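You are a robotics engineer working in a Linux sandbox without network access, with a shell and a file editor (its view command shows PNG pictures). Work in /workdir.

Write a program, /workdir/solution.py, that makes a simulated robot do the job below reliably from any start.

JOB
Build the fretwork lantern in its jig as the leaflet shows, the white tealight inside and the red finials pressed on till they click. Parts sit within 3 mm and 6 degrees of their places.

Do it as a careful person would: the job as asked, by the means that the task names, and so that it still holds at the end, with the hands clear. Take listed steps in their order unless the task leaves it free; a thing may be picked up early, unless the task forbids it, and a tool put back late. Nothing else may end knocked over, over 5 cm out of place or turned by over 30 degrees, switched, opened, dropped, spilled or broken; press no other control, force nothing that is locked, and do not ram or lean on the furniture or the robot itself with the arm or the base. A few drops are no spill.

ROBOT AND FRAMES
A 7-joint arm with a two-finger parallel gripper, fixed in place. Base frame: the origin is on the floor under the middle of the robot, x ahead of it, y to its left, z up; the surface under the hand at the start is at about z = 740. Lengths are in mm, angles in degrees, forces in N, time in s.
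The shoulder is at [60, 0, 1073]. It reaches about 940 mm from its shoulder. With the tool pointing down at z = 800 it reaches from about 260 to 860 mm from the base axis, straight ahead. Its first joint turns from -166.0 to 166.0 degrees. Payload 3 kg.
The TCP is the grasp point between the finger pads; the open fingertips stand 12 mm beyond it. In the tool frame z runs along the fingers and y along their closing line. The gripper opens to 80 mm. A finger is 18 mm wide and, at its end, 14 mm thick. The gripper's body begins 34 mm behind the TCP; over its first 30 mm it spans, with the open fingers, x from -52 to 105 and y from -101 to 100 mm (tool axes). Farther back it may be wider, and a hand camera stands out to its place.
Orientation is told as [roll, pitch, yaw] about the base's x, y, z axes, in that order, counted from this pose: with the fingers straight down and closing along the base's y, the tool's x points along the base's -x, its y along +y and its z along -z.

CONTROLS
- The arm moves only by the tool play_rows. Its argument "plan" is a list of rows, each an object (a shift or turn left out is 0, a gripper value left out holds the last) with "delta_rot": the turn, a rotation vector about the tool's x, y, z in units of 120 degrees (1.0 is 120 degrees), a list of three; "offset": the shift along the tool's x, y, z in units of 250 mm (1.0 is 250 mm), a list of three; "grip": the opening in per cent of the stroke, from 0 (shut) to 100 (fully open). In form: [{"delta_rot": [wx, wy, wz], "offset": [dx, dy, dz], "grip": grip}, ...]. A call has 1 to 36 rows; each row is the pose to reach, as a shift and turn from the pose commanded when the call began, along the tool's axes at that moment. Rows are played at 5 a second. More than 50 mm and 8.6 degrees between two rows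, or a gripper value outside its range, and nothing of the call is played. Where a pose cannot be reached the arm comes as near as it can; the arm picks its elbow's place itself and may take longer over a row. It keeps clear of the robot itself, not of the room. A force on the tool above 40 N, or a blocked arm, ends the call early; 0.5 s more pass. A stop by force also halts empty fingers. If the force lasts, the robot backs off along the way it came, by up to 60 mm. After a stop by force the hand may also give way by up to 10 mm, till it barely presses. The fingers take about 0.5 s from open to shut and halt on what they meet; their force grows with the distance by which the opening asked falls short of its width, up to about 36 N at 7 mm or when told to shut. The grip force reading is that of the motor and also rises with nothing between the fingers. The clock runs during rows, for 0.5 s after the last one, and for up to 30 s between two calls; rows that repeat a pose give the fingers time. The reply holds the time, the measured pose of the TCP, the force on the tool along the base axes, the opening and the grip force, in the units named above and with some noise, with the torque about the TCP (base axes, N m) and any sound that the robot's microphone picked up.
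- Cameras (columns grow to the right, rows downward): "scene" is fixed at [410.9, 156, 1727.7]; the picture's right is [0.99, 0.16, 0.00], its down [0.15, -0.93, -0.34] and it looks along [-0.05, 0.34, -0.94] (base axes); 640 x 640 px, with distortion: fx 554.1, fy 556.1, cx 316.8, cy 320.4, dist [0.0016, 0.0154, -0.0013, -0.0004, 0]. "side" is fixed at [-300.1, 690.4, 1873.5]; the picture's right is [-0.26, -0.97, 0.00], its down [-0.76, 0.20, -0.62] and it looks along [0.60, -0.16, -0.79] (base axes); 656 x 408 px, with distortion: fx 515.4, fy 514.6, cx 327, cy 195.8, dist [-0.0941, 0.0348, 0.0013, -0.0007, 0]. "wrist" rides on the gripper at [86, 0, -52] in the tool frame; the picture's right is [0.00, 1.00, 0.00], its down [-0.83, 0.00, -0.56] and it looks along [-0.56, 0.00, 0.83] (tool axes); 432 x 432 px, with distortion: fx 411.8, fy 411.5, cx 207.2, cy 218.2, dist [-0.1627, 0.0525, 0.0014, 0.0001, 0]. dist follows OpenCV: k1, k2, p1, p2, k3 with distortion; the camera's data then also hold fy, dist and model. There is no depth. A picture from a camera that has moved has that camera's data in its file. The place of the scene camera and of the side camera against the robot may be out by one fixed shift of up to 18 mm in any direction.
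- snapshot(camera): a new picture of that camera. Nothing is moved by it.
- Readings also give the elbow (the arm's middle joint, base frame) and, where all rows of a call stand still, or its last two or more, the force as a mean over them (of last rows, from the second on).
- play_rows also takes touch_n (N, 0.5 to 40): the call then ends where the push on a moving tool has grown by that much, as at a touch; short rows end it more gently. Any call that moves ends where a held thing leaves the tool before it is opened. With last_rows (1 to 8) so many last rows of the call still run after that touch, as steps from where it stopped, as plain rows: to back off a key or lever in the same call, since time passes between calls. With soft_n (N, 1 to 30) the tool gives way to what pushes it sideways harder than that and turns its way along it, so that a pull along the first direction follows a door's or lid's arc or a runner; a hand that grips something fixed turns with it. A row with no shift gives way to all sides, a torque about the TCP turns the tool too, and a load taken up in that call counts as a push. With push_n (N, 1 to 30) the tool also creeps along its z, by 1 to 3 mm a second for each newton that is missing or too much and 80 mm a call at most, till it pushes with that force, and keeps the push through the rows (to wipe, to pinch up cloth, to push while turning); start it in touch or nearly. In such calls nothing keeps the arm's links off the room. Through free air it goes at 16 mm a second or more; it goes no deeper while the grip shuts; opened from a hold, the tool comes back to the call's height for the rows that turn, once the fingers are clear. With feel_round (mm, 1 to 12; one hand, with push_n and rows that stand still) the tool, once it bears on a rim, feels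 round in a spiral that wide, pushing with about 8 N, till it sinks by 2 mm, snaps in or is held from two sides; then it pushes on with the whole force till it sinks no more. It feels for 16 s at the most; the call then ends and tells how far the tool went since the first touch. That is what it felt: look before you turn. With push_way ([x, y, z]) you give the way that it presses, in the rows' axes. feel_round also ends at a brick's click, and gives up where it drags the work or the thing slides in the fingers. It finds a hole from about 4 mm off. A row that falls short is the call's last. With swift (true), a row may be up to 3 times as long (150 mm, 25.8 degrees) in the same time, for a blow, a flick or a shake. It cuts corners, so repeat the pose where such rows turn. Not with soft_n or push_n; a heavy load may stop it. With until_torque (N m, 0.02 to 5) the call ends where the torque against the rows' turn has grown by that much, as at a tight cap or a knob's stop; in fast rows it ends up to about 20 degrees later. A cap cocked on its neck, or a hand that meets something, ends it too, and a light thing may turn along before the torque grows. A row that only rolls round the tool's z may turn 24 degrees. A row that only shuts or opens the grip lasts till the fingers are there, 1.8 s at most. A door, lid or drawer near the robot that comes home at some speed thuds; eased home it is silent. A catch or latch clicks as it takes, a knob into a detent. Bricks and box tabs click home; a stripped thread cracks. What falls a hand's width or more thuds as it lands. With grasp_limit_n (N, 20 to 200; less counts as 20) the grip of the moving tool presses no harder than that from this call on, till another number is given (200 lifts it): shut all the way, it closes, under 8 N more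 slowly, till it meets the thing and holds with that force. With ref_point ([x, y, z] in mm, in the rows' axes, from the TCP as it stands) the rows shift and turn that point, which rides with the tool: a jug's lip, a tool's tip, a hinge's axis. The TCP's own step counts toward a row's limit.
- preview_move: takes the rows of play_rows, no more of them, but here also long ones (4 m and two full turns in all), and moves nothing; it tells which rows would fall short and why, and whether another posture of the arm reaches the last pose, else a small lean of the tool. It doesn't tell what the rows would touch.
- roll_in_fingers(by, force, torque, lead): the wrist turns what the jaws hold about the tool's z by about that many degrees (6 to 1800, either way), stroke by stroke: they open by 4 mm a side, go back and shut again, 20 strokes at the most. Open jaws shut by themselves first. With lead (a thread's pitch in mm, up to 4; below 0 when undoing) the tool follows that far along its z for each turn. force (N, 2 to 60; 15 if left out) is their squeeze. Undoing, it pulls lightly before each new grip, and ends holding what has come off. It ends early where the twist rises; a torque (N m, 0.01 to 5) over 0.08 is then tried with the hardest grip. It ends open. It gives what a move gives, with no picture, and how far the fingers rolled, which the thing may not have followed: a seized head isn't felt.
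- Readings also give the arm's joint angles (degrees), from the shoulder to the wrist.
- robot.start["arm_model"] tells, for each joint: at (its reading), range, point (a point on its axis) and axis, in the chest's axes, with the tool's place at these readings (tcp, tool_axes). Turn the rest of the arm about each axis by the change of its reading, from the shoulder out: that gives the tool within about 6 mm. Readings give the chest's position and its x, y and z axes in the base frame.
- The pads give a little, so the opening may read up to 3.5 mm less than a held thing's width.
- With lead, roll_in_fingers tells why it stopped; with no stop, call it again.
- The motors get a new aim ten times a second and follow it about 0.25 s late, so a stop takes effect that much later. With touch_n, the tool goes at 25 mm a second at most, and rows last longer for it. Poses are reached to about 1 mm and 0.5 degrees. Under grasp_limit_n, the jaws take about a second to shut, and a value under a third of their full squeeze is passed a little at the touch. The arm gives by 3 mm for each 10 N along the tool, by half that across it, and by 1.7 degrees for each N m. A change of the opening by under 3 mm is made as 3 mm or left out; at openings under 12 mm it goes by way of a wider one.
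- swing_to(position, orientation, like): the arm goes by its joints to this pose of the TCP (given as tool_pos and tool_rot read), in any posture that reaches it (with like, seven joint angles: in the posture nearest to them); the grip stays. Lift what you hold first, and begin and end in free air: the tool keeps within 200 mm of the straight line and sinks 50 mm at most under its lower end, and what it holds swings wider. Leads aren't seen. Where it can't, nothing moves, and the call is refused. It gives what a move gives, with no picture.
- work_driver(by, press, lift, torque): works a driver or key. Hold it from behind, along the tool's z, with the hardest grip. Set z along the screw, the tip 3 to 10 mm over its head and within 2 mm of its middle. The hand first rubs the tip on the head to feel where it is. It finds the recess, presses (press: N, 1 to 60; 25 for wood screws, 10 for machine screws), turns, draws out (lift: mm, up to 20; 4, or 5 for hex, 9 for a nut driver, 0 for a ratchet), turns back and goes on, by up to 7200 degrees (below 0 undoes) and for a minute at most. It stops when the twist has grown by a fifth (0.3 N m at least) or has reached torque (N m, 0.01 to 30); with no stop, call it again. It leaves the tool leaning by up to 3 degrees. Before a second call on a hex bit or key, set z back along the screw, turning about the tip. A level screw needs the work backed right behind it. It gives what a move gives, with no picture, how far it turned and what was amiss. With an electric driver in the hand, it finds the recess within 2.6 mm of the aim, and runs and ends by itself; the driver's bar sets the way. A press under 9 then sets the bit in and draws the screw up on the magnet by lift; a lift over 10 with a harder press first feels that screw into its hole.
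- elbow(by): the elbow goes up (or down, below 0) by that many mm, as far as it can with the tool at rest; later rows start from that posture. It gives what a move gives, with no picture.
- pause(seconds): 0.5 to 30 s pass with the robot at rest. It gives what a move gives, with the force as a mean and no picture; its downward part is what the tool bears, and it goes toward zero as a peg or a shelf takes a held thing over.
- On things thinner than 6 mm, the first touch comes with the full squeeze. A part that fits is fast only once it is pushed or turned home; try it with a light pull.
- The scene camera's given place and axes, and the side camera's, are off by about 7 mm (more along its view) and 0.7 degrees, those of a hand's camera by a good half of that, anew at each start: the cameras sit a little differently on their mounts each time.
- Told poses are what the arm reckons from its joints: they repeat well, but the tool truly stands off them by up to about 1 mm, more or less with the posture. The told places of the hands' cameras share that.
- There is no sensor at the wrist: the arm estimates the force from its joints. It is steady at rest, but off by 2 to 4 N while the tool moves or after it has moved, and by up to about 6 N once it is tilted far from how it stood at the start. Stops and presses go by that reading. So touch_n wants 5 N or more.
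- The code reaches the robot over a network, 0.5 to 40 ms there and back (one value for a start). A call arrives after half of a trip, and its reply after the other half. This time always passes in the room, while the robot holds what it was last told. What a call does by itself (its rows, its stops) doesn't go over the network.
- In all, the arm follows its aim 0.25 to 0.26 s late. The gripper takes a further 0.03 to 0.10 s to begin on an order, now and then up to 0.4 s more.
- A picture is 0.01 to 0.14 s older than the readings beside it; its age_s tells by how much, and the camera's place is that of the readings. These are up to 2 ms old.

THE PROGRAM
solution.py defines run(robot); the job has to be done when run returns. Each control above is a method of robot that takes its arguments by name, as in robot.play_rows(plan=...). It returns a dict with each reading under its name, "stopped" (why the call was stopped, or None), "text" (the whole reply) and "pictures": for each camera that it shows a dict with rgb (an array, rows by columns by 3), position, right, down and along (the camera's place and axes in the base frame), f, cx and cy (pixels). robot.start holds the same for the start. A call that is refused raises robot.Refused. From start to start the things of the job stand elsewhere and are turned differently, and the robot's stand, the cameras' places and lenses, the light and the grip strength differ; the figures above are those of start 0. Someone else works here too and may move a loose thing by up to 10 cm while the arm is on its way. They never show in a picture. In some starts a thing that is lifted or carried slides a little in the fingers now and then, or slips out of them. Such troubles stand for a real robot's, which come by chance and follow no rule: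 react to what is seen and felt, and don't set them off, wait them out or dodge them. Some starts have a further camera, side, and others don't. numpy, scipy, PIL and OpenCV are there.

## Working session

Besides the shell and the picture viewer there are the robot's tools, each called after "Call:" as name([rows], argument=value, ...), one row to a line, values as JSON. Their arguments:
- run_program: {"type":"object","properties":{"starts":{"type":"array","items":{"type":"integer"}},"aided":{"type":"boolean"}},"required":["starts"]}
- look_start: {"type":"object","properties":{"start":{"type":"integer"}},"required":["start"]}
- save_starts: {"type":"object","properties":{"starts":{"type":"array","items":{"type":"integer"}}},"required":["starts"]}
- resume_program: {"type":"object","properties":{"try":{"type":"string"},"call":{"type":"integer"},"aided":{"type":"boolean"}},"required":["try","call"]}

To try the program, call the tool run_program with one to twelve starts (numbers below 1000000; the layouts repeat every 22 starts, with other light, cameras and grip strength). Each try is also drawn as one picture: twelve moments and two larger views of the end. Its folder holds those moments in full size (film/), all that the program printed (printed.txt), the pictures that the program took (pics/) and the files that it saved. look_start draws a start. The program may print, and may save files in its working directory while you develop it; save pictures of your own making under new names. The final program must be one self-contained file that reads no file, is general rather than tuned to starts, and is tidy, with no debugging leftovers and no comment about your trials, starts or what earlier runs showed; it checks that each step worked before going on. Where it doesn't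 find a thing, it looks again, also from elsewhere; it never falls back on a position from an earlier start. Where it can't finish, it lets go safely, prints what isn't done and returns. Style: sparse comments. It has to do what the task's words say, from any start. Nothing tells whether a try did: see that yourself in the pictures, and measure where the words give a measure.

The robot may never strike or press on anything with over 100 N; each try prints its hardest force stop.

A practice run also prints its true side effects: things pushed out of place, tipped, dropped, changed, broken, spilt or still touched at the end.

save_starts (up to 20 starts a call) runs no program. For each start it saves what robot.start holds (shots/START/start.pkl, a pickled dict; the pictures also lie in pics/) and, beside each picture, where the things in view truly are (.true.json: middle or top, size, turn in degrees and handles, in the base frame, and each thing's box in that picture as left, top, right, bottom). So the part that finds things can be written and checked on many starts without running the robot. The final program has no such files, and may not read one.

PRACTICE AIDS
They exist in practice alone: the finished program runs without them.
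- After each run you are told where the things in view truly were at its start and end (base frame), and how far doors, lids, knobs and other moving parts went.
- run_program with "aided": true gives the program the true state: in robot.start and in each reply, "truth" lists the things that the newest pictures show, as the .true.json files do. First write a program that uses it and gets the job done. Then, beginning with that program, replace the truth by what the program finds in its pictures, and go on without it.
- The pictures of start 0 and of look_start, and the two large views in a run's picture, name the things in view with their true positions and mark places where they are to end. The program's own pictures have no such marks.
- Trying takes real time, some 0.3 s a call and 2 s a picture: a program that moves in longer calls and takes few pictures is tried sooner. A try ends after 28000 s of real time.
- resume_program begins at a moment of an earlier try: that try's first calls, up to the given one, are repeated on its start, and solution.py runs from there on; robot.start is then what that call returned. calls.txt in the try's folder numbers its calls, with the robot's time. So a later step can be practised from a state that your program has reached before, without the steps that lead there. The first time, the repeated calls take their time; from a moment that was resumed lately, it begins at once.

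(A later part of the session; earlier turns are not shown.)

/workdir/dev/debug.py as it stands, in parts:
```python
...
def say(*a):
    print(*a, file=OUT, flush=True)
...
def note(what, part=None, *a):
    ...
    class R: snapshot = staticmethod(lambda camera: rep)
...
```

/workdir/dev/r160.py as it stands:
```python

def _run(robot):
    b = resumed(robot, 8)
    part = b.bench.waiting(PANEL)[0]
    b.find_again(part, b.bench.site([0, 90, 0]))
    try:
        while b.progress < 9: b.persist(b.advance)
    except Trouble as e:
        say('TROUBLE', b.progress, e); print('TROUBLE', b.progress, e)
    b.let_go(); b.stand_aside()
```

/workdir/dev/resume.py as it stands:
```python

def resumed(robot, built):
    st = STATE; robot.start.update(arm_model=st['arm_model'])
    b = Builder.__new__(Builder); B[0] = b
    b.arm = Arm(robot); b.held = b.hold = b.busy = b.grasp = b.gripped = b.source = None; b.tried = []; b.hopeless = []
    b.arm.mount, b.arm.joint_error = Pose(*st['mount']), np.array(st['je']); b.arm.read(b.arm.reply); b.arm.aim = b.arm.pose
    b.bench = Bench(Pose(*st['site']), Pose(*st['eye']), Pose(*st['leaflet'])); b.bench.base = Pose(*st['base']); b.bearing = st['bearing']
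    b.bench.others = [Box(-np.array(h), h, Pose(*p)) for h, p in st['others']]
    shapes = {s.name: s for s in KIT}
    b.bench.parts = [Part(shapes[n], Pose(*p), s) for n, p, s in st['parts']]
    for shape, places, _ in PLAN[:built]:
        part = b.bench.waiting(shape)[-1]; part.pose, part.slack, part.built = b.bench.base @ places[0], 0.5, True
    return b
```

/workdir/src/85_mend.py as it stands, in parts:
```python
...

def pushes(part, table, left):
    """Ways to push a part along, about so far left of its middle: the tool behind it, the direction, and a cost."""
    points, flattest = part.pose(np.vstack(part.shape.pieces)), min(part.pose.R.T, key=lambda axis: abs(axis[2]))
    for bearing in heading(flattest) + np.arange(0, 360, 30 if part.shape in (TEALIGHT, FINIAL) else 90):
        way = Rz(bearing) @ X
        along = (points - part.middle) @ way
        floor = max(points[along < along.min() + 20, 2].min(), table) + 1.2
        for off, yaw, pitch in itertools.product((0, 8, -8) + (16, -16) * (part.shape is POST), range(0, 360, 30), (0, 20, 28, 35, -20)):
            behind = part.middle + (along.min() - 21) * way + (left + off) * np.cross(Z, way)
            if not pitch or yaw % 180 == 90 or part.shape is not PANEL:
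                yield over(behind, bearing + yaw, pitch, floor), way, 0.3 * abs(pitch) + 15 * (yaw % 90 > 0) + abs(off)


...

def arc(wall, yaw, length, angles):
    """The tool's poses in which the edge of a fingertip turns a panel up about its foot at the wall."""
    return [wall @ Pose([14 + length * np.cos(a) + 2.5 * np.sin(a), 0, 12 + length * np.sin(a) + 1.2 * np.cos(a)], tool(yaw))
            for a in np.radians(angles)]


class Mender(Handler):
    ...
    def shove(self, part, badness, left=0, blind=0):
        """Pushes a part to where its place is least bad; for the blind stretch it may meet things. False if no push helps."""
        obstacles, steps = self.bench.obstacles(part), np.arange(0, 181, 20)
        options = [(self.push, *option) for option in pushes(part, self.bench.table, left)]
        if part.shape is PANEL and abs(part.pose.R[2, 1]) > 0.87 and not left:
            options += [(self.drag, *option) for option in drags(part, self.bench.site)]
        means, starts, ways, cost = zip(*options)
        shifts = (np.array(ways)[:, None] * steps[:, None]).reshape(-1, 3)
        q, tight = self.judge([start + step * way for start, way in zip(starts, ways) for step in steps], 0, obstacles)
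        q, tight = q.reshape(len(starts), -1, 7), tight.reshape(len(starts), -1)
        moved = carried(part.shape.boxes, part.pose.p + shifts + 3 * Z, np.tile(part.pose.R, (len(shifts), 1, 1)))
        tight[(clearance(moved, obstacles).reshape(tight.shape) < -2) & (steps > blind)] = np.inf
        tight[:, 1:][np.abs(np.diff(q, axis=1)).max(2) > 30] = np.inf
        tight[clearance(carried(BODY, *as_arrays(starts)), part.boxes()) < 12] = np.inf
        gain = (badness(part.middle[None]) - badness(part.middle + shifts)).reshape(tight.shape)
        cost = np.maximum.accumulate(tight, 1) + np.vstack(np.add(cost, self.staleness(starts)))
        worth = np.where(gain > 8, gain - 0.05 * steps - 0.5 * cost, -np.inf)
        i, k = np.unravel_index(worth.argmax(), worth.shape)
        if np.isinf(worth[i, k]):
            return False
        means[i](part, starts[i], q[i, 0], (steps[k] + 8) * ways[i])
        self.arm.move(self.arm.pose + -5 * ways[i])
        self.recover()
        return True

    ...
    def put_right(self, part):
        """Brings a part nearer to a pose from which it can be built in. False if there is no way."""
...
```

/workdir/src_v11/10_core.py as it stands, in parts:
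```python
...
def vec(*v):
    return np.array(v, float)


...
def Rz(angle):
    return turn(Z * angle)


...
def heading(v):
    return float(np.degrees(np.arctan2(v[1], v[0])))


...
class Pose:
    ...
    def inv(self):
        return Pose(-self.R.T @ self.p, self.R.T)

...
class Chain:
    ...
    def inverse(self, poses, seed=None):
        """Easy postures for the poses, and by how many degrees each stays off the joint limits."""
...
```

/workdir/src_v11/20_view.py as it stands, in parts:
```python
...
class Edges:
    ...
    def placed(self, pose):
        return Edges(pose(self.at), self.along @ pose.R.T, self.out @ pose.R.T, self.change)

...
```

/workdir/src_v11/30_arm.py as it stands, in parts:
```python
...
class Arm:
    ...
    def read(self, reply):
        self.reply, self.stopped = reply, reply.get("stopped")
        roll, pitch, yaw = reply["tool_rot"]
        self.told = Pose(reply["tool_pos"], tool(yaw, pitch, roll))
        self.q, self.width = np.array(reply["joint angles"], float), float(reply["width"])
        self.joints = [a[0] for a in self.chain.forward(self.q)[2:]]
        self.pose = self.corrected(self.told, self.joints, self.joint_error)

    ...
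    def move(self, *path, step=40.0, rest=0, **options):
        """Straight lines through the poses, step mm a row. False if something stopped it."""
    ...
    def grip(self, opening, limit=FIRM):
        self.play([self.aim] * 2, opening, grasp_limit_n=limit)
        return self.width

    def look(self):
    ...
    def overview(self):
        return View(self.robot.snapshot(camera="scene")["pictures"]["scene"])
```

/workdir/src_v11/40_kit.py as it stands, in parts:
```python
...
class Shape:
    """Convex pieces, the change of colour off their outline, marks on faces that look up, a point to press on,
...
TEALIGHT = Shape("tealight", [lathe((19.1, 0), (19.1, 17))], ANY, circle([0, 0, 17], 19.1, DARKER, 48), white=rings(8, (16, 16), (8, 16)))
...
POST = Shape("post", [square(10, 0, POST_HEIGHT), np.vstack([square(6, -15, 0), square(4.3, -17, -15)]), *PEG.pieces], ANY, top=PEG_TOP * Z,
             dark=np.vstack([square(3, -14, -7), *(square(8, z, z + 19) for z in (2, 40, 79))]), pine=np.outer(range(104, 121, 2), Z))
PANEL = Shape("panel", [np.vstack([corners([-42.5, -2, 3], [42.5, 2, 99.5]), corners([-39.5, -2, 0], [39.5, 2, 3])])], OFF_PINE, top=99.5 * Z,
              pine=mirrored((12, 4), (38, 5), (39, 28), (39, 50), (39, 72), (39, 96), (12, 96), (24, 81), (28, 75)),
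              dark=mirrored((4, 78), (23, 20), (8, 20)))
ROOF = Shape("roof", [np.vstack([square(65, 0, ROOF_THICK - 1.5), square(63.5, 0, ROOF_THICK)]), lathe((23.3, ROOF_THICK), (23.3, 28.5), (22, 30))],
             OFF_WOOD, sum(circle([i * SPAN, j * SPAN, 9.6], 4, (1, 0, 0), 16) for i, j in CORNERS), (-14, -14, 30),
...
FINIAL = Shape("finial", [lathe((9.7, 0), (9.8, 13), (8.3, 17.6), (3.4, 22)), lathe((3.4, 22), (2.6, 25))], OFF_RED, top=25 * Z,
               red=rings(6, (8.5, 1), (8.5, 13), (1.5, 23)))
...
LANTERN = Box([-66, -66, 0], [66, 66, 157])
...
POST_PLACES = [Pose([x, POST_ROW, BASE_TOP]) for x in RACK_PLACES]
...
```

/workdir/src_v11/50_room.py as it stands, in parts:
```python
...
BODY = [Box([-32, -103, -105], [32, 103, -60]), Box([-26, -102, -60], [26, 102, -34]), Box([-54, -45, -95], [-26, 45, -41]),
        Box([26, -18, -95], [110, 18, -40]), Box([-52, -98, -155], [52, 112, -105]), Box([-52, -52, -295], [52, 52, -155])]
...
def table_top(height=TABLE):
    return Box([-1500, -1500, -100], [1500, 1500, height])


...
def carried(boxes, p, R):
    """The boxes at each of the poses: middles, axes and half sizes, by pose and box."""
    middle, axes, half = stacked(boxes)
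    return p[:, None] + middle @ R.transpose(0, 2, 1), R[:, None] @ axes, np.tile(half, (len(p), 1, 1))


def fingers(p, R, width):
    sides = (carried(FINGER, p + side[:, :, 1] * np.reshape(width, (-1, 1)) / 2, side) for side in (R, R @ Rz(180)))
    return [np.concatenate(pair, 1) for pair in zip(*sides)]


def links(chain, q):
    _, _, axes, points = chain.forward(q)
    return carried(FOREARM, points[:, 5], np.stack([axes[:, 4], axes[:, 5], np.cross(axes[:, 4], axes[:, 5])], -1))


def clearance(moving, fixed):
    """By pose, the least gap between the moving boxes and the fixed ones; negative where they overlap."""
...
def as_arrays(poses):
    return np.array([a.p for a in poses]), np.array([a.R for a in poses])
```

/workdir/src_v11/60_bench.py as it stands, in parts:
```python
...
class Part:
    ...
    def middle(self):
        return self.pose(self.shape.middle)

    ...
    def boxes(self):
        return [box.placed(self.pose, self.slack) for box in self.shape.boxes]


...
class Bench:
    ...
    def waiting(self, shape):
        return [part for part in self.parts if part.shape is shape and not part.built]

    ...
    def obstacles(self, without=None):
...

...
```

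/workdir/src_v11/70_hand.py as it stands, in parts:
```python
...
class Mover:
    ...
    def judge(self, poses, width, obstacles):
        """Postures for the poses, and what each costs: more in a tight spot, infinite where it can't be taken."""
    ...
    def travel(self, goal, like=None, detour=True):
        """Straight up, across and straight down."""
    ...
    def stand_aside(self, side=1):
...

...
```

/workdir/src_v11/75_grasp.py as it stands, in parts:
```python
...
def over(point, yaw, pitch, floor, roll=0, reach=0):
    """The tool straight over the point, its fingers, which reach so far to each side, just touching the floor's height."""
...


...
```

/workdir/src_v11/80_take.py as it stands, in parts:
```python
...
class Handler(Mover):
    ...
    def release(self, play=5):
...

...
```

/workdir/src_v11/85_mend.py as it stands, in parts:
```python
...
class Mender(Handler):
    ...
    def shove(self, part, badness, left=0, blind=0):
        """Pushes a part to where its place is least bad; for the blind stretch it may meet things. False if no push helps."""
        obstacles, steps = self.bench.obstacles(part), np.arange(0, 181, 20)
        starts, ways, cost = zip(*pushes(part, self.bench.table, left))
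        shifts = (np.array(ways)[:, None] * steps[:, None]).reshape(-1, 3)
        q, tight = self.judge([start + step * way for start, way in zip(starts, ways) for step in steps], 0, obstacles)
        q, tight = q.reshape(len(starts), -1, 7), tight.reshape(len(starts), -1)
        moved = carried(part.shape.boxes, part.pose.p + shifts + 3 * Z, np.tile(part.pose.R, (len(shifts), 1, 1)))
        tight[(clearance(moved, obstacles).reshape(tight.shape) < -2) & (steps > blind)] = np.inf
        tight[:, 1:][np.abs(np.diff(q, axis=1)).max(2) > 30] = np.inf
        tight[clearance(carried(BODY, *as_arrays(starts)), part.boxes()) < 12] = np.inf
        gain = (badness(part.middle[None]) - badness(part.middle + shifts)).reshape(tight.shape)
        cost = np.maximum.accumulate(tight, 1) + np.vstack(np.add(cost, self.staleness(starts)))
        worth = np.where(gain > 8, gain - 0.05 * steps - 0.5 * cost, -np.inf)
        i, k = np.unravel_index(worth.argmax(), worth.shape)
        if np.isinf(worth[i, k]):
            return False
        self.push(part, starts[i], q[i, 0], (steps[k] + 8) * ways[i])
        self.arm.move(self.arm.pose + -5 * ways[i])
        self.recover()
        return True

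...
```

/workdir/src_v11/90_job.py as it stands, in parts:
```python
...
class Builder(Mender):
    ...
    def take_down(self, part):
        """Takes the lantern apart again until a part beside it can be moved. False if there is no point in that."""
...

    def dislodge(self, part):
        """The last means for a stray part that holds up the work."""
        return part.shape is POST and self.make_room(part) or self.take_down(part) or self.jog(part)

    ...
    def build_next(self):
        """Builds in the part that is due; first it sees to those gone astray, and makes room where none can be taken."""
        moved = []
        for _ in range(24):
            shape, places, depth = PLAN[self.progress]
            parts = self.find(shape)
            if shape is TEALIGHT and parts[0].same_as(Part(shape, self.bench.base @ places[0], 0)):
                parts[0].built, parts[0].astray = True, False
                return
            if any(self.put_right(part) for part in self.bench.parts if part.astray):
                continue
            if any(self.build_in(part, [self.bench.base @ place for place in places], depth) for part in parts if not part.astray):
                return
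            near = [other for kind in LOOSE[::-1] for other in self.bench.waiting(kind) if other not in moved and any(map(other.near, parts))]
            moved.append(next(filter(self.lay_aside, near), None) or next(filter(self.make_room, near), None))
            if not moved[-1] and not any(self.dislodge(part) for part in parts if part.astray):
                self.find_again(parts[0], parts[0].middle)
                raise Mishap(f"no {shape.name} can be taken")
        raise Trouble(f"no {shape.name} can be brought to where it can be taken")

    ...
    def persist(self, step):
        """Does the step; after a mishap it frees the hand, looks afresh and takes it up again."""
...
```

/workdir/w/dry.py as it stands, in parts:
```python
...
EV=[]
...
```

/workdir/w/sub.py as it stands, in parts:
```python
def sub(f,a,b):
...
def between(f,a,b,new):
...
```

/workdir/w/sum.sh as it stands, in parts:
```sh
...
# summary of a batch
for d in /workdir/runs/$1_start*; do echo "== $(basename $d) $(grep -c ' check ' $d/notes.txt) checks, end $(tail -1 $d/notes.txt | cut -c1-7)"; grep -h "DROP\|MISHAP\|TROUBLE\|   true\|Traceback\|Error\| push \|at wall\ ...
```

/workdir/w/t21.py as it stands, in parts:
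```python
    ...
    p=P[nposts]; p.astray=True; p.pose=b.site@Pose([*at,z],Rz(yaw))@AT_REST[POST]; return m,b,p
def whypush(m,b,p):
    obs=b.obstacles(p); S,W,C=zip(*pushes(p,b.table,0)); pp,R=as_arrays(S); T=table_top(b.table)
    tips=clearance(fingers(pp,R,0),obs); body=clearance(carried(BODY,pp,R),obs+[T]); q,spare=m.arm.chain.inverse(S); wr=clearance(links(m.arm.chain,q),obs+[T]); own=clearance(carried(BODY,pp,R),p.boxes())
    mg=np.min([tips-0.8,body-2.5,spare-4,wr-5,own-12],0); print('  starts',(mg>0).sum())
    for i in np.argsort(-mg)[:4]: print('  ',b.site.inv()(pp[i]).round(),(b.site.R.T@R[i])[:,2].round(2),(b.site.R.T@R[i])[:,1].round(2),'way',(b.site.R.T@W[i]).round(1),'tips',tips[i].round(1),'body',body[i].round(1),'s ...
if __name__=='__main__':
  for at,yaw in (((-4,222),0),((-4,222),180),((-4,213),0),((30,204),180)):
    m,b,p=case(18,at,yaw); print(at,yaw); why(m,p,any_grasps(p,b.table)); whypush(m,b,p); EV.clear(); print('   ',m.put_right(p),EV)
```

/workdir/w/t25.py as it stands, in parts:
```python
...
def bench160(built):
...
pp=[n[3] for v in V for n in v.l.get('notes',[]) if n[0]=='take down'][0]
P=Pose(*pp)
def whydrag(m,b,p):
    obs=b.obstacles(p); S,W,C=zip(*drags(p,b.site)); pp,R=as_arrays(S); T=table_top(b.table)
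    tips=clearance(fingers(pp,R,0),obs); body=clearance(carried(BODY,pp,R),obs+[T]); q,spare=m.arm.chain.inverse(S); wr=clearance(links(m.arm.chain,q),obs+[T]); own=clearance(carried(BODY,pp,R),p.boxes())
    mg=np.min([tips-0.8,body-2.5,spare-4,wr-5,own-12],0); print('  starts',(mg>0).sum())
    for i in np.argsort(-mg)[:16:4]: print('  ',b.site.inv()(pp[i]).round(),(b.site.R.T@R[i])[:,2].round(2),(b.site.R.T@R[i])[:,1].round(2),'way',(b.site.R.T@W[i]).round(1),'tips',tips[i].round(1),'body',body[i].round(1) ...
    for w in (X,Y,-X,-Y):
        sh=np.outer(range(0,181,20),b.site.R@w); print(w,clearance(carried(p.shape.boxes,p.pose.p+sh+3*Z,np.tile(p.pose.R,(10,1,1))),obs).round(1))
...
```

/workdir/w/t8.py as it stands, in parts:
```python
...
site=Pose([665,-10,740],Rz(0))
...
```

```bash
cd /workdir && cat > dev/r160b.py <<'EOF'

def _run(robot):
    b = resumed(robot, 8); arm = b.arm; site = b.bench.site
    part = b.bench.waiting(PANEL)[0]
    part.pose = site @ Pose([14.5, 47.5, 39.5], Rotation.from_matrix([[0.9, 0.14, -0.4], [0.43, -0.34, 0.84], [-0.02, -0.93, -0.37]]).as_matrix()); part.astray = True
    for k, (x, y) in enumerate(((-35, 118),)):
        poses = [over(site([x, y, 0]), site.yaw + yaw, 0, site.p[2] + 4) for yaw in (90, 270)]
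        q, cost = b.judge(poses, 0, b.bench.obstacles(part)); i = cost.argmin(); say(cost)
        start = poses[i]
        arm.grip(0); b.travel(start + 85 * Z, q[i]); arm.look()
        arm.move(start + -3 * Z, step=2.5, touch_n=5)
        note('touched', part, site.inv()(arm.pose.p)); arm.look()
        for n in range(5):
            arm.move(arm.pose + site.R @ vec(-30, 0, 0), step=6, touch_n=12, push_n=6, push_way=(-arm.pose.R[2]).tolist())
            note('dragged', part, site.inv()(arm.pose.p), arm.stopped, arm.reply['text'][:400]); arm.aim = arm.pose; arm.overview(); arm.look()
        b.release()
    b.stand_aside(); arm.overview()
EOF
./mk dev/s160.py dev/resume.py dev/r160b.py
```

```text
1867 solution.py
```

Call:
resume_program(try="049_start160", call=308)

```text
start 160: the program ran to its end; ended at 476 s after 26 calls; force stops 0; side effects: none; picture: runs/052_start160/film.png
truly, at the start (base frame, mm): white tealight middle [888.0, -290.0, 748.0], turned -87.0 degrees; lantern roof middle [535.0, -259.0, 755.0], turned -57.0 degrees; grooved post middle [581.0, 210.0, 815.0], turned -90.0 degrees; fretwork panel middle [581.0, 330.0, 794.0], turned -90.0 degrees; grooved post middle [637.0, 210.0, 815.0], turned 0.0 degrees; fretwork panel middle [637.0, 330.0, 794.0], turned -90.0 degrees; grooved post middle [693.0, 210.0, 815.0], turned 0.0 degrees; fretwork panel middle [693.0, 330.0, 794.0], turned -90.0 degrees; grooved post middle [749.0, 210.0, 815.0], turned -90.0 degrees; fretwork panel middle [749.0, 330.0, 794.0], turned -90.0 degrees; red finial middle [763.0, -104.0, 750.0], turned -139.0 degrees; red finial middle [658.0, -95.0, 750.0], turned -161.0 degrees; red finial middle [721.0, -277.0, 750.0],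 turned 145.0 degrees; red finial middle [606.0, -75.0, 750.0], turned 91.0 degrees; lantern base middle [665.0, 40.0, 751.0], turned -90.0 degrees
truly, at the end (base frame, mm): white tealight middle [664.0, 40.0, 763.0], turned 56.0 degrees; lantern roof middle [535.0, -259.0, 755.0], turned -57.0 degrees; grooved post middle [616.0, 87.0, 815.0], turned -90.0 degrees; fretwork panel middle [658.0, 128.0, 760.0], turned -153.0 degrees; grooved post middle [713.0, 87.0, 815.0], turned -180.0 degrees; fretwork panel middle [616.0, 39.0, 812.0], turned -89.0 degrees; grooved post middle [617.0, -9.0, 814.0], turned 0.0 degrees; fretwork panel middle [713.0, 39.0, 812.0], turned -90.0 degrees; grooved post middle [713.0, -8.0, 814.0], turned 90.0 degrees; fretwork panel middle [665.0, -8.0, 812.0], turned -180.0 degrees; red finial middle [763.0, -104.0, 750.0], turned -139.0 degrees; red finial middle [658.0, -95.0, 750.0], turned -161.0 degrees; red finial middle [721.0, -277.0, 750.0], turned 145.0 degrees; red finial middle [606.0, -75.0, 750.0], turned 91.0 degrees
clock 475.9 real 16 MB 122
```

```bash
cd /workdir && cut -c1-420 runs/052_start160/notes.txt; cat > w/t26.py <<'EOF'
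import cv2,glob,numpy as np,sys
fs=sorted(glob.glob(f'/workdir/runs/{sys.argv[1]}/pics/*.png'),key=lambda f:int(f.split('/')[-1].split('_')[0]))
fs=[f for f in fs if 'side' not in f and int(f.split('/')[-1].split('_')[0])>0]
x,y,w=map(int,sys.argv[2].split(',')); ims=[]
for f in eval('fs'+(sys.argv[3] if len(sys.argv)>3 else '')):
    im=cv2.imread(f)
    if 'scene' in f: im=im[y:y+w,x:x+w]
    im=cv2.resize(im,(260,260),interpolation=cv2.INTER_AREA); cv2.putText(im,f.split('/')[-1].split('_')[0],(5,20),0,0.6,(0,255,255),2); ims.append(im)
ims+=[np.zeros_like(ims[0])]*(-len(ims)%5)
cv2.imwrite('/workdir/w/m.png',np.vstack([np.hstack(ims[i:i+5]) for i in range(0,len(ims),5)]))
EOF
python3 w/t26.py 052_start160 160,120,280 "[-10:]"
```

```text
[ inf 7.82]
 461.7 #0 touched panel [-34.83 118.75  25.06] z 765.5 F [-1.9  1.3 -0.3] STOP
 463.5 #1 dragged panel [-64.03 118.46  19.55] None clock: 463.5
tool_pos: [601.1, 158.5, 759.7]
tool_rot: [0.4, 0.1, -90.1]
contact_force: [1.5, 0.8, 2.6]
wrist_torque: [-0.02, -0.08, 0.01]
width: 0.0
grasp_force: 26.0
joint angles: [24.4, 34.9, -7.1, 122.0, 10.1, 23.2, 99.4]
elbow: [289.8, 92.9, 1284.9]
joints allow a turn about the tool's z of: [50.0, -360.0]
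chest position: [-0.1, -0.0, 1073.1]
chest axes: [[1.0, 0.0, 0.0], [0.0, 1.0, 0.0], [0. z 759.9 F [1.5 0.8 2.6] 
 465.4 #3 dragged panel [-93.73 119.06  12.33] None clock: 465.4
tool_pos: [571.4, 159.1, 752.5]
tool_rot: [0.2, 0.1, -90.1]
contact_force: [5.1, -1.7, 3.0]
wrist_torque: [0.11, 0.11, -0.02]
width: 0.0
grasp_force: 26.9
joint angles: [25.3, 33.2, -6.6, 127.5, 10.8, 19.6, 99.7]
elbow: [281.9, 94.9, 1293.0]
joints allow a turn about the tool's z of: [50.0, -360.0]
chest position: [-0.0, -0.0, 1073.1]
chest axes: [[1.0, 0.0, 0.0], [0.0, 1.0, 0.0], [0. z 752.7 F [ 5.1 -1.7  3. ] 
 466.8 #5 dragged panel [-104.53  118.36   12.33] stopped in row 4: the force on the tool changed by as much as was asked; the commanded pose now lies on the row's line, as far along as the tool got clock: 466.8
tool_pos: [560.6, 158.4, 752.5]
tool_rot: [0.3, 0.0, -90.1]
contact_force: [0.1, -0.5, 1.0]
wrist_torque: [0.1, -0.02, -0.08]
width: 0.0
grasp_force: 26.7
joint angles: [25.7, 32.2, -6.6, 129.6, 11.0, 18.4, 99.7]
elbow: [278.0, 95.0, 1297.0]
joints allow a turn about the tool's z of: [50.0, -360.0]
chest position: [-0.0, -0.0, 1073.1]
chest axes: [[1.0, 0.0, 0.0], [0.0, 1.0, 0.0], [0. z 752.7 F [ 0.1 -0.5  1. ] STOP
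 468.1 #7 dragged panel [-109.03  118.06   12.52] stopped in row 4: the force on the tool changed by as much as was asked; the commanded pose now lies on the row's line, as far along as the tool got clock: 468.1
tool_pos: [556.1, 158.1, 752.7]
tool_rot: [0.8, 0.1, -90.1]
contact_force: [-1.6, -1.2, -0.5]
wrist_torque: [0.1, -0.16, -0.08]
width: 0.0
grasp_force: 26.4
joint angles: [26.0, 31.8, -6.7, 130.7, 11.2, 17.2, 99.8]
elbow: [276.0, 94.9, 1299.0]
joints allow a turn about the tool's z of: [50.0, -360.0]
chest position: [-0.0, -0.0, 1073.1]
chest axes: [[1.0, 0.0, 0.0], [0.0, 1.0, 0.0], [ z 752.9 F [-1.6 -1.2 -0.5] STOP
 469.4 #9 dragged panel [-115.13  117.97   12.52] stopped in row 4: the force on the tool changed by as much as was asked; the commanded pose now lies on the row's line, as far along as the tool got clock: 469.4
tool_pos: [550.0, 158.0, 752.7]
tool_rot: [1.3, 0.1, -90.1]
contact_force: [-0.4, -0.1, -0.4]
wrist_torque: [-0.03, -0.05, 0.0]
width: 0.0
grasp_force: 26.6
joint angles: [26.4, 31.2, -6.7, 132.2, 11.5, 15.8, 99.8]
elbow: [274.0, 94.9, 1300.8]
joints allow a turn about the tool's z of: [50.0, -360.0]
chest position: [-0.1, -0.0, 1073.1]
chest axes: [[1.0, 0.0, 0.0001], [0.0, 1.0, 0.0] z 752.9 F [-0.4 -0.1 -0.4] STOP
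```

View /workdir/w/m.png

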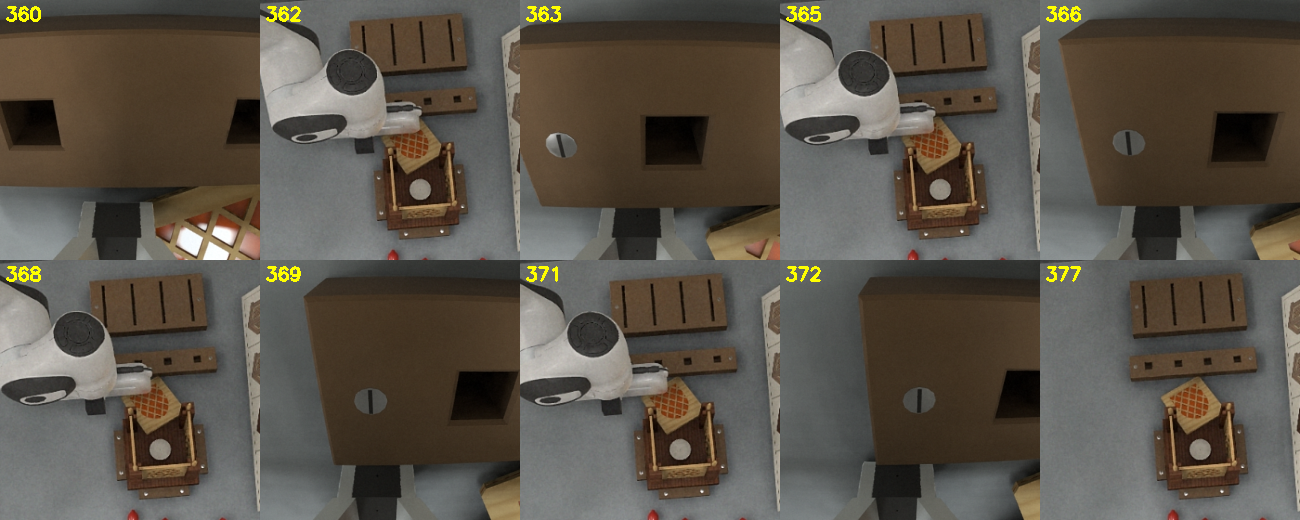

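```bash
cd /workdir && python3 - <<'EOF'
s=open('dev/r160b.py').read()
i=s.index('        for n in range(5):'); j=s.index('        b.release()')
s=s[:i]+'''        down = (-arm.pose.R[2]).tolist()
        arm.move(arm.pose, rest=5, push_n=10, push_way=down); arm.aim = arm.pose
        note('pressed', part, site.inv()(arm.pose.p), arm.stopped)
        for n in range(5):
            arm.move(arm.pose + site.R @ vec(-20, 0, 0), step=2, push_n=10, push_way=down)
            note('dragged', part, site.inv()(arm.pose.p), arm.stopped); arm.aim = arm.pose; arm.overview(); arm.look()
'''+s[j:]
open('dev/r160b.py','w').write(s)
EOF
./mk dev/s160.py dev/resume.py dev/r160b.py
```

```text
1870 solution.py
```

Call:
resume_program(try="049_start160", call=308)

```text
start 160: the program ran to its end; ended at 482 s after 27 calls; force stops 1, the hardest at 40 N; side effects: none; picture: runs/053_start160/film.png
truly, at the start (base frame, mm): white tealight middle [888.0, -290.0, 748.0], turned -87.0 degrees; lantern roof middle [535.0, -259.0, 755.0], turned -57.0 degrees; grooved post middle [581.0, 210.0, 815.0], turned -90.0 degrees; fretwork panel middle [581.0, 330.0, 794.0], turned -90.0 degrees; grooved post middle [637.0, 210.0, 815.0], turned 0.0 degrees; fretwork panel middle [637.0, 330.0, 794.0], turned -90.0 degrees; grooved post middle [693.0, 210.0, 815.0], turned 0.0 degrees; fretwork panel middle [693.0, 330.0, 794.0], turned -90.0 degrees; grooved post middle [749.0, 210.0, 815.0], turned -90.0 degrees; fretwork panel middle [749.0, 330.0, 794.0], turned -90.0 degrees; red finial middle [763.0, -104.0, 750.0], turned -139.0 degrees; red finial middle [658.0, -95.0, 750.0], turned -161.0 degrees; red finial middle [721.0, -277.0, 750.0], turned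 145.0 degrees; red finial middle [606.0, -75.0, 750.0], turned 91.0 degrees; lantern base middle [665.0, 40.0, 751.0], turned -90.0 degrees
truly, at the end (base frame, mm): white tealight middle [664.0, 40.0, 763.0], turned 56.0 degrees; lantern roof middle [535.0, -259.0, 755.0], turned -57.0 degrees; grooved post middle [616.0, 87.0, 814.0], turned -90.0 degrees; fretwork panel middle [658.0, 128.0, 760.0], turned -152.0 degrees; grooved post middle [712.0, 88.0, 815.0], turned -180.0 degrees; fretwork panel middle [616.0, 39.0, 812.0], turned -89.0 degrees; grooved post middle [617.0, -9.0, 814.0], turned 0.0 degrees; fretwork panel middle [713.0, 39.0, 812.0], turned -90.0 degrees; grooved post middle [713.0, -8.0, 814.0], turned 90.0 degrees; fretwork panel middle [665.0, -8.0, 812.0], turned -180.0 degrees; red finial middle [763.0, -104.0, 750.0], turned -139.0 degrees; red finial middle [658.0, -95.0, 750.0], turned -161.0 degrees; red finial middle [721.0, -277.0, 750.0], turned 145.0 degrees; red finial middle [606.0, -75.0, 750.0], turned 91.0 degrees
clock 482.0 real 20 MB 123
```

```bash
cd /workdir && cut -c1-220 runs/053_start160/notes.txt; python3 w/t26.py 053_start160 160,120,280 "[-11:-2]+fs[-1:]"
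```

```text
[ inf 7.82]
 461.6 #0 touched panel [-35.03 118.56  24.96] z 765.4 F [-1.5  1.2  0.3] STOP
 463.4 #1 pressed panel [-34.83 118.66  24.66] None z 765.1 F [-6.3  0.6 10.4] 
 466.0 #1 dragged panel [-51.93 118.66  21.45] None z 761.8 F [4.4 1.8 6.7] 
 468.7 #3 dragged panel [-71.13 118.86  17.34] None z 757.7 F [6.7 1.5 9.2] 
 470.4    >> stopped in row 6: the force on the tool passed its limit at 40 N (the readings are from af {} None z 752.6 F [-1.3 -1.1  0.5] w 0.0
 470.4 #5 dragged panel [-83.13 117.76  12.24] stopped in row 6: the force on the tool passed its limit at 40 N (the readings are from after the stop); the commanded pose is now the measured one z 752.6 F [-1.3 -1.1  0.5
 473.1 #7 dragged panel [-96.63 117.86  12.33] None z 752.7 F [ 9.6 -1.3  8.3] 
 475.7 #9 dragged panel [-116.83  117.67   12.42] None z 752.8 F [ 9.1 -1.1  9.1] 
```

View /workdir/w/m.png

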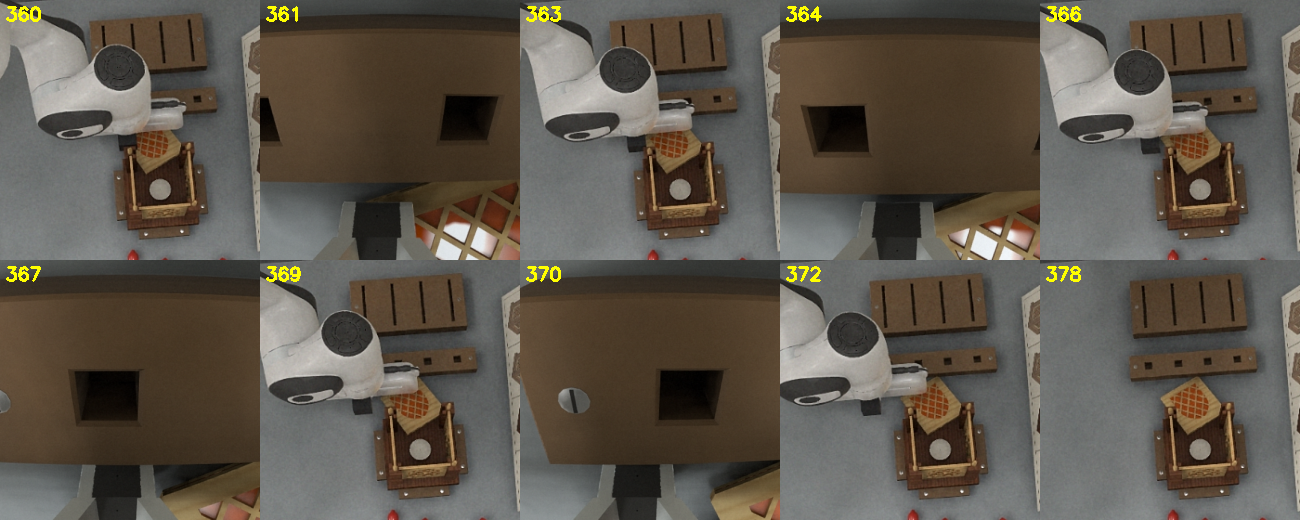

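```bash
cd /workdir && cp src_v11/*.py src/ && cat > w/ed.py <<'EOF'
from sub import *
between('85_mend.py','def pushes(','def arc(','''def pushes(part, site, left):
    """Ways to push a part along, about so far left of its middle: the tool behind it, the direction, and a cost."""
    shape, flattest = part.shape, min(part.pose.R.T, key=lambda axis: abs(axis[2]))
    points = part.pose(PANEL_RIM if shape is PANEL else np.vstack(shape.pieces))
    lines = list(itertools.product(heading(flattest) + np.arange(0, 360, 30 if shape in (TEALIGHT, FINIAL) else 90),
                                   (0, 8, -8) + (16, -16) * (shape is POST)))
    if shape is PANEL and part.middle[2] > site.p[2] + 5:
        # One that rests on the jig or a rack may only slide along that.
        lines += itertools.product(site.yaw + vec(0, 180), range(-32, 33, 8))
    for bearing, off in lines:
        way, (along, across, _) = Rz(bearing) @ X, ((points - part.middle) @ Rz(bearing)).T
        along = np.where((np.abs(across - left - off) < 14) | (shape is not PANEL), along, 100)
        floor = max(points[along < along.min() + 20, 2].min(), site.p[2]) + 1.2
        for yaw, pitch in itertools.product(range(0, 360, 30), (0, 20, 28, 35, -20)):
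            behind = part.middle + (along.min() - 21) * way + (left + off) * np.cross(Z, way)
            if along.min() < 100 and (not pitch or yaw % 180 == 90 or shape is not PANEL):
                yield over(behind, bearing + yaw, pitch, floor), way, 0.3 * abs(pitch) + 15 * (yaw % 90 > 0) + abs(off)


''')
sub('85_mend.py','zip(*pushes(part, self.bench.table, left))','zip(*pushes(part, self.bench.site, left))')
sub('85_mend.py','''        tight[clearance(carried(BODY, *as_arrays(starts)), part.boxes()) < 12] = np.inf
''','''        p, R = as_arrays(starts)
        tight[(clearance(carried(BODY, p, R), part.boxes()) < 12) | (clearance(fingers(p, R, 0), part.boxes()) < 0)] = np.inf
''')
sub('40_kit.py','''ROOF = Shape(''','''PANEL_RIM = np.array([(x, y, z) for x in np.linspace(-42.5, 42.5, 18) for y in (-2, 2) for z in np.linspace(0, 99.5, 21)])
ROOF = Shape(''')
EOF
cd w && python3 ed.py; cd ..; python3 - <<'EOF'
s=open('/workdir/w/t25.py').read()
i=s.index('def whydrag'); 
s=s[:i]+'''def whypush(m,b,p):
    obs=b.obstacles(p); S,W,C=zip(*[o for o in pushes(p,b.site,0) if (b.site.R.T@o[1])[0]<-0.99]); pp,R=as_arrays(S); T=table_top(b.table)
    tips=clearance(fingers(pp,R,0),obs); body=clearance(carried(BODY,pp,R),obs+[T]); q,spare=m.arm.chain.inverse(S); wr=clearance(links(m.arm.chain,q),obs+[T]); own=clearance(carried(BODY,pp,R),p.boxes()); ownf=clearance(fingers(pp,R,0),p.boxes())
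    mg=np.min([tips-0.8,body-2.5,spare-4,wr-5,own-12,ownf],0); print('  starts',(mg>0).sum())
    for i in np.argsort(-mg)[:4]: print('  ',b.site.inv()(pp[i]).round(),(b.site.R.T@R[i])[:,2].round(2),(b.site.R.T@R[i])[:,1].round(2),'tips',tips[i].round(1),'body',body[i].round(1),'spare',spare[i].round(),'wr',wr[i].round(),own[i].round(),ownf[i].round())
if __name__=='__main__':
  for built,places in ((8,()),(4,(0,)),(4,(3,)),(3,(0,3)),(3,(0,1))):
    m,b=bench160(built); p=b.waiting(PANEL)[0]; p.pose=P; p.astray=True
    for post,k in zip(b.waiting(POST),places): post.pose=b.site@POST_PLACES[k]
    print(built,places,'leaflet',b.leaflet.p.round())
    whypush(m,b,p); EV.clear(); print(m.put_right(p),EV)
'''
open('/workdir/w/t25.py','w').write(s)
EOF
python3 w/t25.py; grep -n "def push" -A8 w/dry.py
```

```text
8 () leaflet [178.  89.  -0.]
  starts 3
   [ 62. 105.  29.] [ 0.   -0.34 -0.94] [1. 0. 0.] tips 11.3 body 9.8 spare 17.0 wr 40.0 36.0 6.0
   [ 54. 121.  19.] [ 0.  0. -1.] [1. 0. 0.] tips 16.0 body 8.5 spare 21.0 wr 24.0 18.0 3.0
   [ 58. 113.  25.] [ 0.   -0.34 -0.94] [1. 0. 0.] tips 16.4 body 5.0 spare 17.0 wr 40.0 36.0 6.0
   [64. 97. 32.] [ 0.   -0.34 -0.94] [1. 0. 0.] tips 11.4 body 1.8 spare 18.0 wr 40.0 36.0 5.0
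False ['[8pa(-5,89) NO]']
4 (0,) leaflet [178.  89.  -0.]
  starts 3
   [ 54. 121.  19.] [ 0.  0. -1.] [1. 0. 0.] tips 16.0 body 8.5 spare 21.0 wr 31.0 18.0 3.0
   [ 62. 105.  29.] [ 0.   -0.34 -0.94] [1. 0. 0.] tips 11.3 body 5.7 spare 17.0 wr 20.0 36.0 6.0
   [ 58. 113.  25.] [ 0.   -0.34 -0.94] [1. 0. 0.] tips 16.4 body 5.0 spare 17.0 wr 16.0 36.0 6.0
   [64. 97. 32.] [ 0.   -0.34 -0.94] [1. 0. 0.] tips 11.4 body 1.8 spare 18.0 wr 23.0 36.0 5.0
True ['[4pa(-5,89) NO]', 'push[-5. 89.]by[-28.  -0.]']
4 (3,) leaflet [178.  89.  -0.]
  starts 0
   [74. 73. 43.] [ 0.   -0.34 -0.94] [-1. -0. -0.] tips 2.0 body -2.0 spare 49.0 wr 40.0 38.0 6.0
   [ 58. 113.  23.] [ 0.  0. -1.] [1. 0. 0.] tips 19.0 body -2.8 spare 21.0 wr 40.0 21.0 4.0
   [74. 65. 45.] [ 0.   -0.34 -0.94] [-1. -0. -0.] tips -0.8 body -6.3 spare 50.0 wr 40.0 37.0 6.0
   [ 62. 105.  26.] [ 0.  0. -1.] [1. 0. 0.] tips 12.0 body -7.5 spare 21.0 wr 40.0 22.0 4.0
False ['[4pa(-5,89) NO]']
3 (0, 3) leaflet [178.  89.  -0.]
  starts 29
   [72. 81. 37.] [ 0.  0. -1.] [-0.87  0.5   0.  ] tips 8.5 body 13.9 spare 51.0 wr 40.0 29.0 8.0
   [74. 57. 45.] [ 0.  0. -1.] [0.87 0.5  0.  ] tips 10.8 body 20.1 spare 51.0 wr 40.0 35.0 7.0
   [74. 57. 45.] [ 0.  0. -1.] [-0.87 -0.5   0.  ] tips 10.8 body 20.1 spare 52.0 wr 40.0 35.0 7.0
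   [74. 57. 45.] [ 0.  0. -1.] [ 0.87 -0.5   0.  ] tips 10.8 body 15.2 spare 12.0 wr 40.0 36.0 6.0
True ['[3pa(-5,89) NO]', 'push[-5. 89.]by[-48.  -0.]']
3 (0, 1) leaflet [178.  89.  -0.]
  starts 77
   [74. 65. 43.] [ 0.  0. -1.] [-0.5   0.87  0.  ] tips 8.8 body 21.9 spare 52.0 wr 40.0 35.0 8.0
   [74. 65. 43.] [ 0.  0. -1.] [ 0.5  -0.87  0.  ] tips 8.8 body 21.9 spare 17.0 wr 40.0 35.0 8.0
   [72. 81. 37.] [ 0.  0. -1.] [-0.87  0.5   0.  ] tips 8.5 body 13.2 spare 51.0 wr 35.0 29.0 8.0
   [72. 81. 37.] [ 0.  0. -1.] [ 0.87 -0.5   0.  ] tips 8.5 body 13.4 spare 11.0 wr 40.0 29.0 8.0
True ['[3pa(-5,89) NO]', 'push[-5. 89.]by[-48.  -0.]']
38:    def push(s,part,start,q,shift):
39-        s.arm.expect=None; Builder.push(s,part,start,q,shift); b=s.bench; n=np.linalg.norm(shift)
40-        if abs(n%20-8)<1e-3:
41-            EV.append(f"push{b.site.inv()(part.middle).round()[:2]}by{(b.site.R.T@shift).round()[:2]}"); part.pose=part.pose+(shift-8*unit(shift))
42-            if part.shape is PANEL:
43-                flat=Pose([*part.middle[:2],b.table+2],Rz(heading(part.pose.R[:,2]))@turn(90*Y)@Rz(90))@Pose(-PANEL.middle)
44-                if clearance(carried(PANEL.boxes,*as_arrays([flat])),b.obstacles(part))[0]>0: part.pose=flat
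45-        else:
46-            way=unit(shift); foot=(start.p+shift+94*way)*vec(1,1,0)+b.table*Z
```

```bash
cd /workdir && cat > w/ed.py <<'EOF'
from sub import *
sub('90_job.py','''            if any(self.put_right(part) for part in self.bench.parts if part.astray):
                continue
''','''            if any(self.put_right(part) for part in self.bench.parts if part.astray):
                continue
            if shape is POST and any(self.take_down(part) for part in self.bench.waiting(PANEL) if self.on_base(part)):
                continue
''')
sub('90_job.py','''    def dislodge(self, part):''','''    def on_base(self, part):
        return clearance(carried(part.shape.boxes, *as_arrays([part.pose])), [LANTERN.placed(self.bench.base)])[0] < 0

    def dislodge(self, part):''')
EOF
cd w && python3 ed.py; cd ..; python3 - <<'EOF'
s=open('/workdir/dev/r160.py').read()
s=s.replace("while b.progress < 9: b.persist(b.advance)","while b.progress < 9 and b.arm.reply['clock'] < 2200: b.persist(b.advance)")
open('/workdir/dev/r160.py','w').write(s)
EOF
./mk dev/s160.py dev/resume.py dev/r160.py
```

```text
1850 solution.py
```

Call:
resume_program(try="049_start160", call=308)

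```text
start 160: the program ran to its end; ended at 2085 s after 1058 calls; force stops 0; side effects: none; picture: runs/054_start160/film.png
truly, at the start (base frame, mm): white tealight middle [888.0, -290.0, 748.0], turned -87.0 degrees; lantern roof middle [535.0, -259.0, 755.0], turned -57.0 degrees; grooved post middle [581.0, 210.0, 815.0], turned -90.0 degrees; fretwork panel middle [581.0, 330.0, 794.0], turned -90.0 degrees; grooved post middle [637.0, 210.0, 815.0], turned 0.0 degrees; fretwork panel middle [637.0, 330.0, 794.0], turned -90.0 degrees; grooved post middle [693.0, 210.0, 815.0], turned 0.0 degrees; fretwork panel middle [693.0, 330.0, 794.0], turned -90.0 degrees; grooved post middle [749.0, 210.0, 815.0], turned -90.0 degrees; fretwork panel middle [749.0, 330.0, 794.0], turned -90.0 degrees; red finial middle [763.0, -104.0, 750.0], turned -139.0 degrees; red finial middle [658.0, -95.0, 750.0], turned -161.0 degrees; red finial middle [721.0, -277.0, 750.0], turned 145.0 degrees; red finial middle [606.0, -75.0, 750.0], turned 91.0 degrees; lantern base middle [665.0, 40.0, 751.0], turned -90.0 degrees
truly, at the end (base frame, mm): white tealight middle [665.0, 53.0, 770.0], turned 54.0 degrees; lantern roof middle [535.0, -259.0, 755.0], turned -57.0 degrees; grooved post middle [581.0, 210.0, 815.0], turned -89.0 degrees; fretwork panel middle [676.0, 222.0, 764.0], turned -176.0 degrees; grooved post middle [818.0, 51.0, 750.0], turned -18.0 degrees; fretwork panel middle [581.0, 330.0, 794.0], turned -90.0 degrees; grooved post middle [617.0, 1.0, 816.0], turned -1.0 degrees; fretwork panel middle [637.0, 330.0, 794.0], turned -90.0 degrees; grooved post middle [713.0, 0.0, 816.0], turned 89.0 degrees; fretwork panel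 middle [693.0, 329.0, 794.0], turned -90.0 degrees; red finial middle [763.0, -104.0, 750.0], turned -139.0 degrees; red finial middle [658.0, -95.0, 750.0], turned -161.0 degrees; red finial middle [721.0, -277.0, 750.0], turned 145.0 degrees; red finial middle [606.0, -75.0, 750.0], turned 91.0 degrees
TROUBLE 3 the post does not go in
clock 2085.4 real 1119 MB 369
```

```bash
cd /workdir && grep -v -e tracked -e " spot " -e " grip " -e lowered -e grooves -e "let go" runs/054_start160/notes.txt | cut -c1-130 | sed 's/ z [0-9.]* F .*//' | head -70
```

```text
 466.7 #3 looked for  panel 0.9616613418530351 [-5.65 89.63 23.01] [ 0.4  -0.82  0.4 ]
 491.3 #7 looked for  panel 0.9133333333333333 [-5.5  88.95 21.38] [ 0.4  -0.84  0.37]
 491.3 #7 take down panel 8
 739.9 #52 check post 0.70 [-0.73 -0.2  -0.47]
 768.0 #58 check post 1.00 [ 0.25  0.14 -0.21]
 803.1 #63 press post None [ 0.49 -0.96  5.39]
 808.9 #63 press post None [0.69 0.24 4.49]
 810.6 #63 MISHAP  the post does not sit in its place
 832.4 #68 looked for  post 0.8873239436619719 [52.75 43.69 76.87] [ 0.07 -0.07  1.  ]
 859.6 #72 looked for  post 0.8765008576329331 [52.74 43.41 76.58] [ 0.07 -0.07  0.99]
 908.4 #76 MISHAP  the post does not go in
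 941.3 #81 looked for  post 0.45539906103286387 [  5.94 176.12  49.96] [-0.28 -0.74  0.61]
 970.3 #85 looked for  post 0.3813084112149533 [  8.49 185.53  43.65] [-0.06 -0.56  0.83]
1003.8 #89 looked for  post 0.3643835616438356 [  6.13 205.8   -3.91] [-0.12  0.25 -0.96]
1064.8 #93 MISHAP  the post does not go in
1095.3 #98 looked for  post 0.9147982062780269 [-83.67 170.79  72.12] [-0. -0.  1.]
1123.0 #102 looked for  post 0.9211409395973155 [-83.66 170.74  71.95] [-0. -0.  1.]
1176.0 #106 MISHAP  the post does not go in
1208.1 #111 looked for  post 0.9282511210762332 [-84.26 170.68  71.96] [-0. -0.  1.]
1235.3 #115 looked for  post 0.9180602006688964 [-84.34 170.72  71.86] [-0. -0.  1.]
1289.2 #119 MISHAP  the post does not go in
1321.7 #124 looked for  post 0.9333333333333333 [-84.63 170.58  72.  ] [-0. -0.  1.]
1349.1 #128 looked for  post 0.9133333333333333 [-84.62 170.5   71.99] [-0. -0.  1.]
1402.9 #132 MISHAP  the post does not go in
1435.7 #137 looked for  post 0.9074889867841409 [-84.47 170.45  72.28] [-0. -0.  1.]
1462.4 #141 looked for  post 0.9072512647554806 [-84.54 170.51  72.13] [-0. -0.  1.]
1510.6 #145 MISHAP  the post does not go in
1543.0 #150 looked for  post 0.935064935064935 [-84.38 170.39  72.27] [-0. -0.  1.]
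1571.1 #154 looked for  post 0.9025210084033614 [-84.47 170.3   71.97] [-0. -0.  1.]
1623.9 #158 MISHAP  the post does not go in
1657.7 #163 looked for  post 0.92 [-84.54 169.89  72.06] [-0. -0.  1.]
1683.5 #167 looked for  post 0.9165275459098498 [-84.53 169.72  72.1 ] [-0. -0.  1.]
1732.2 #171 MISHAP  the post does not go in
1764.5 #176 looked for  post 0.9330357142857143 [-84.33 169.93  72.33] [-0. -0.  1.]
1791.5 #180 looked for  post 0.9225589225589226 [-84.41 169.81  72.13] [-0. -0.  1.]
1842.9 #184 MISHAP  the post does not go in
1873.4 #189 looked for  post 0.9162995594713657 [-83.75 169.88  72.45] [-0. -0.  1.]
1900.9 #193 looked for  post 0.9124579124579124 [-83.82 169.95  72.09] [-0. -0.  1.]
1953.0 #197 MISHAP  the post does not go in
1984.0 #202 looked for  post 0.9244444444444444 [-83.44 169.82  71.86] [-0. -0.  1.]
2011.5 #206 looked for  post 0.9124579124579124 [-83.57 169.72  71.88] [-0. -0.  1.]
2068.3 #210 MISHAP  the post does not go in
TROUBLE 3 the post does not go in
```

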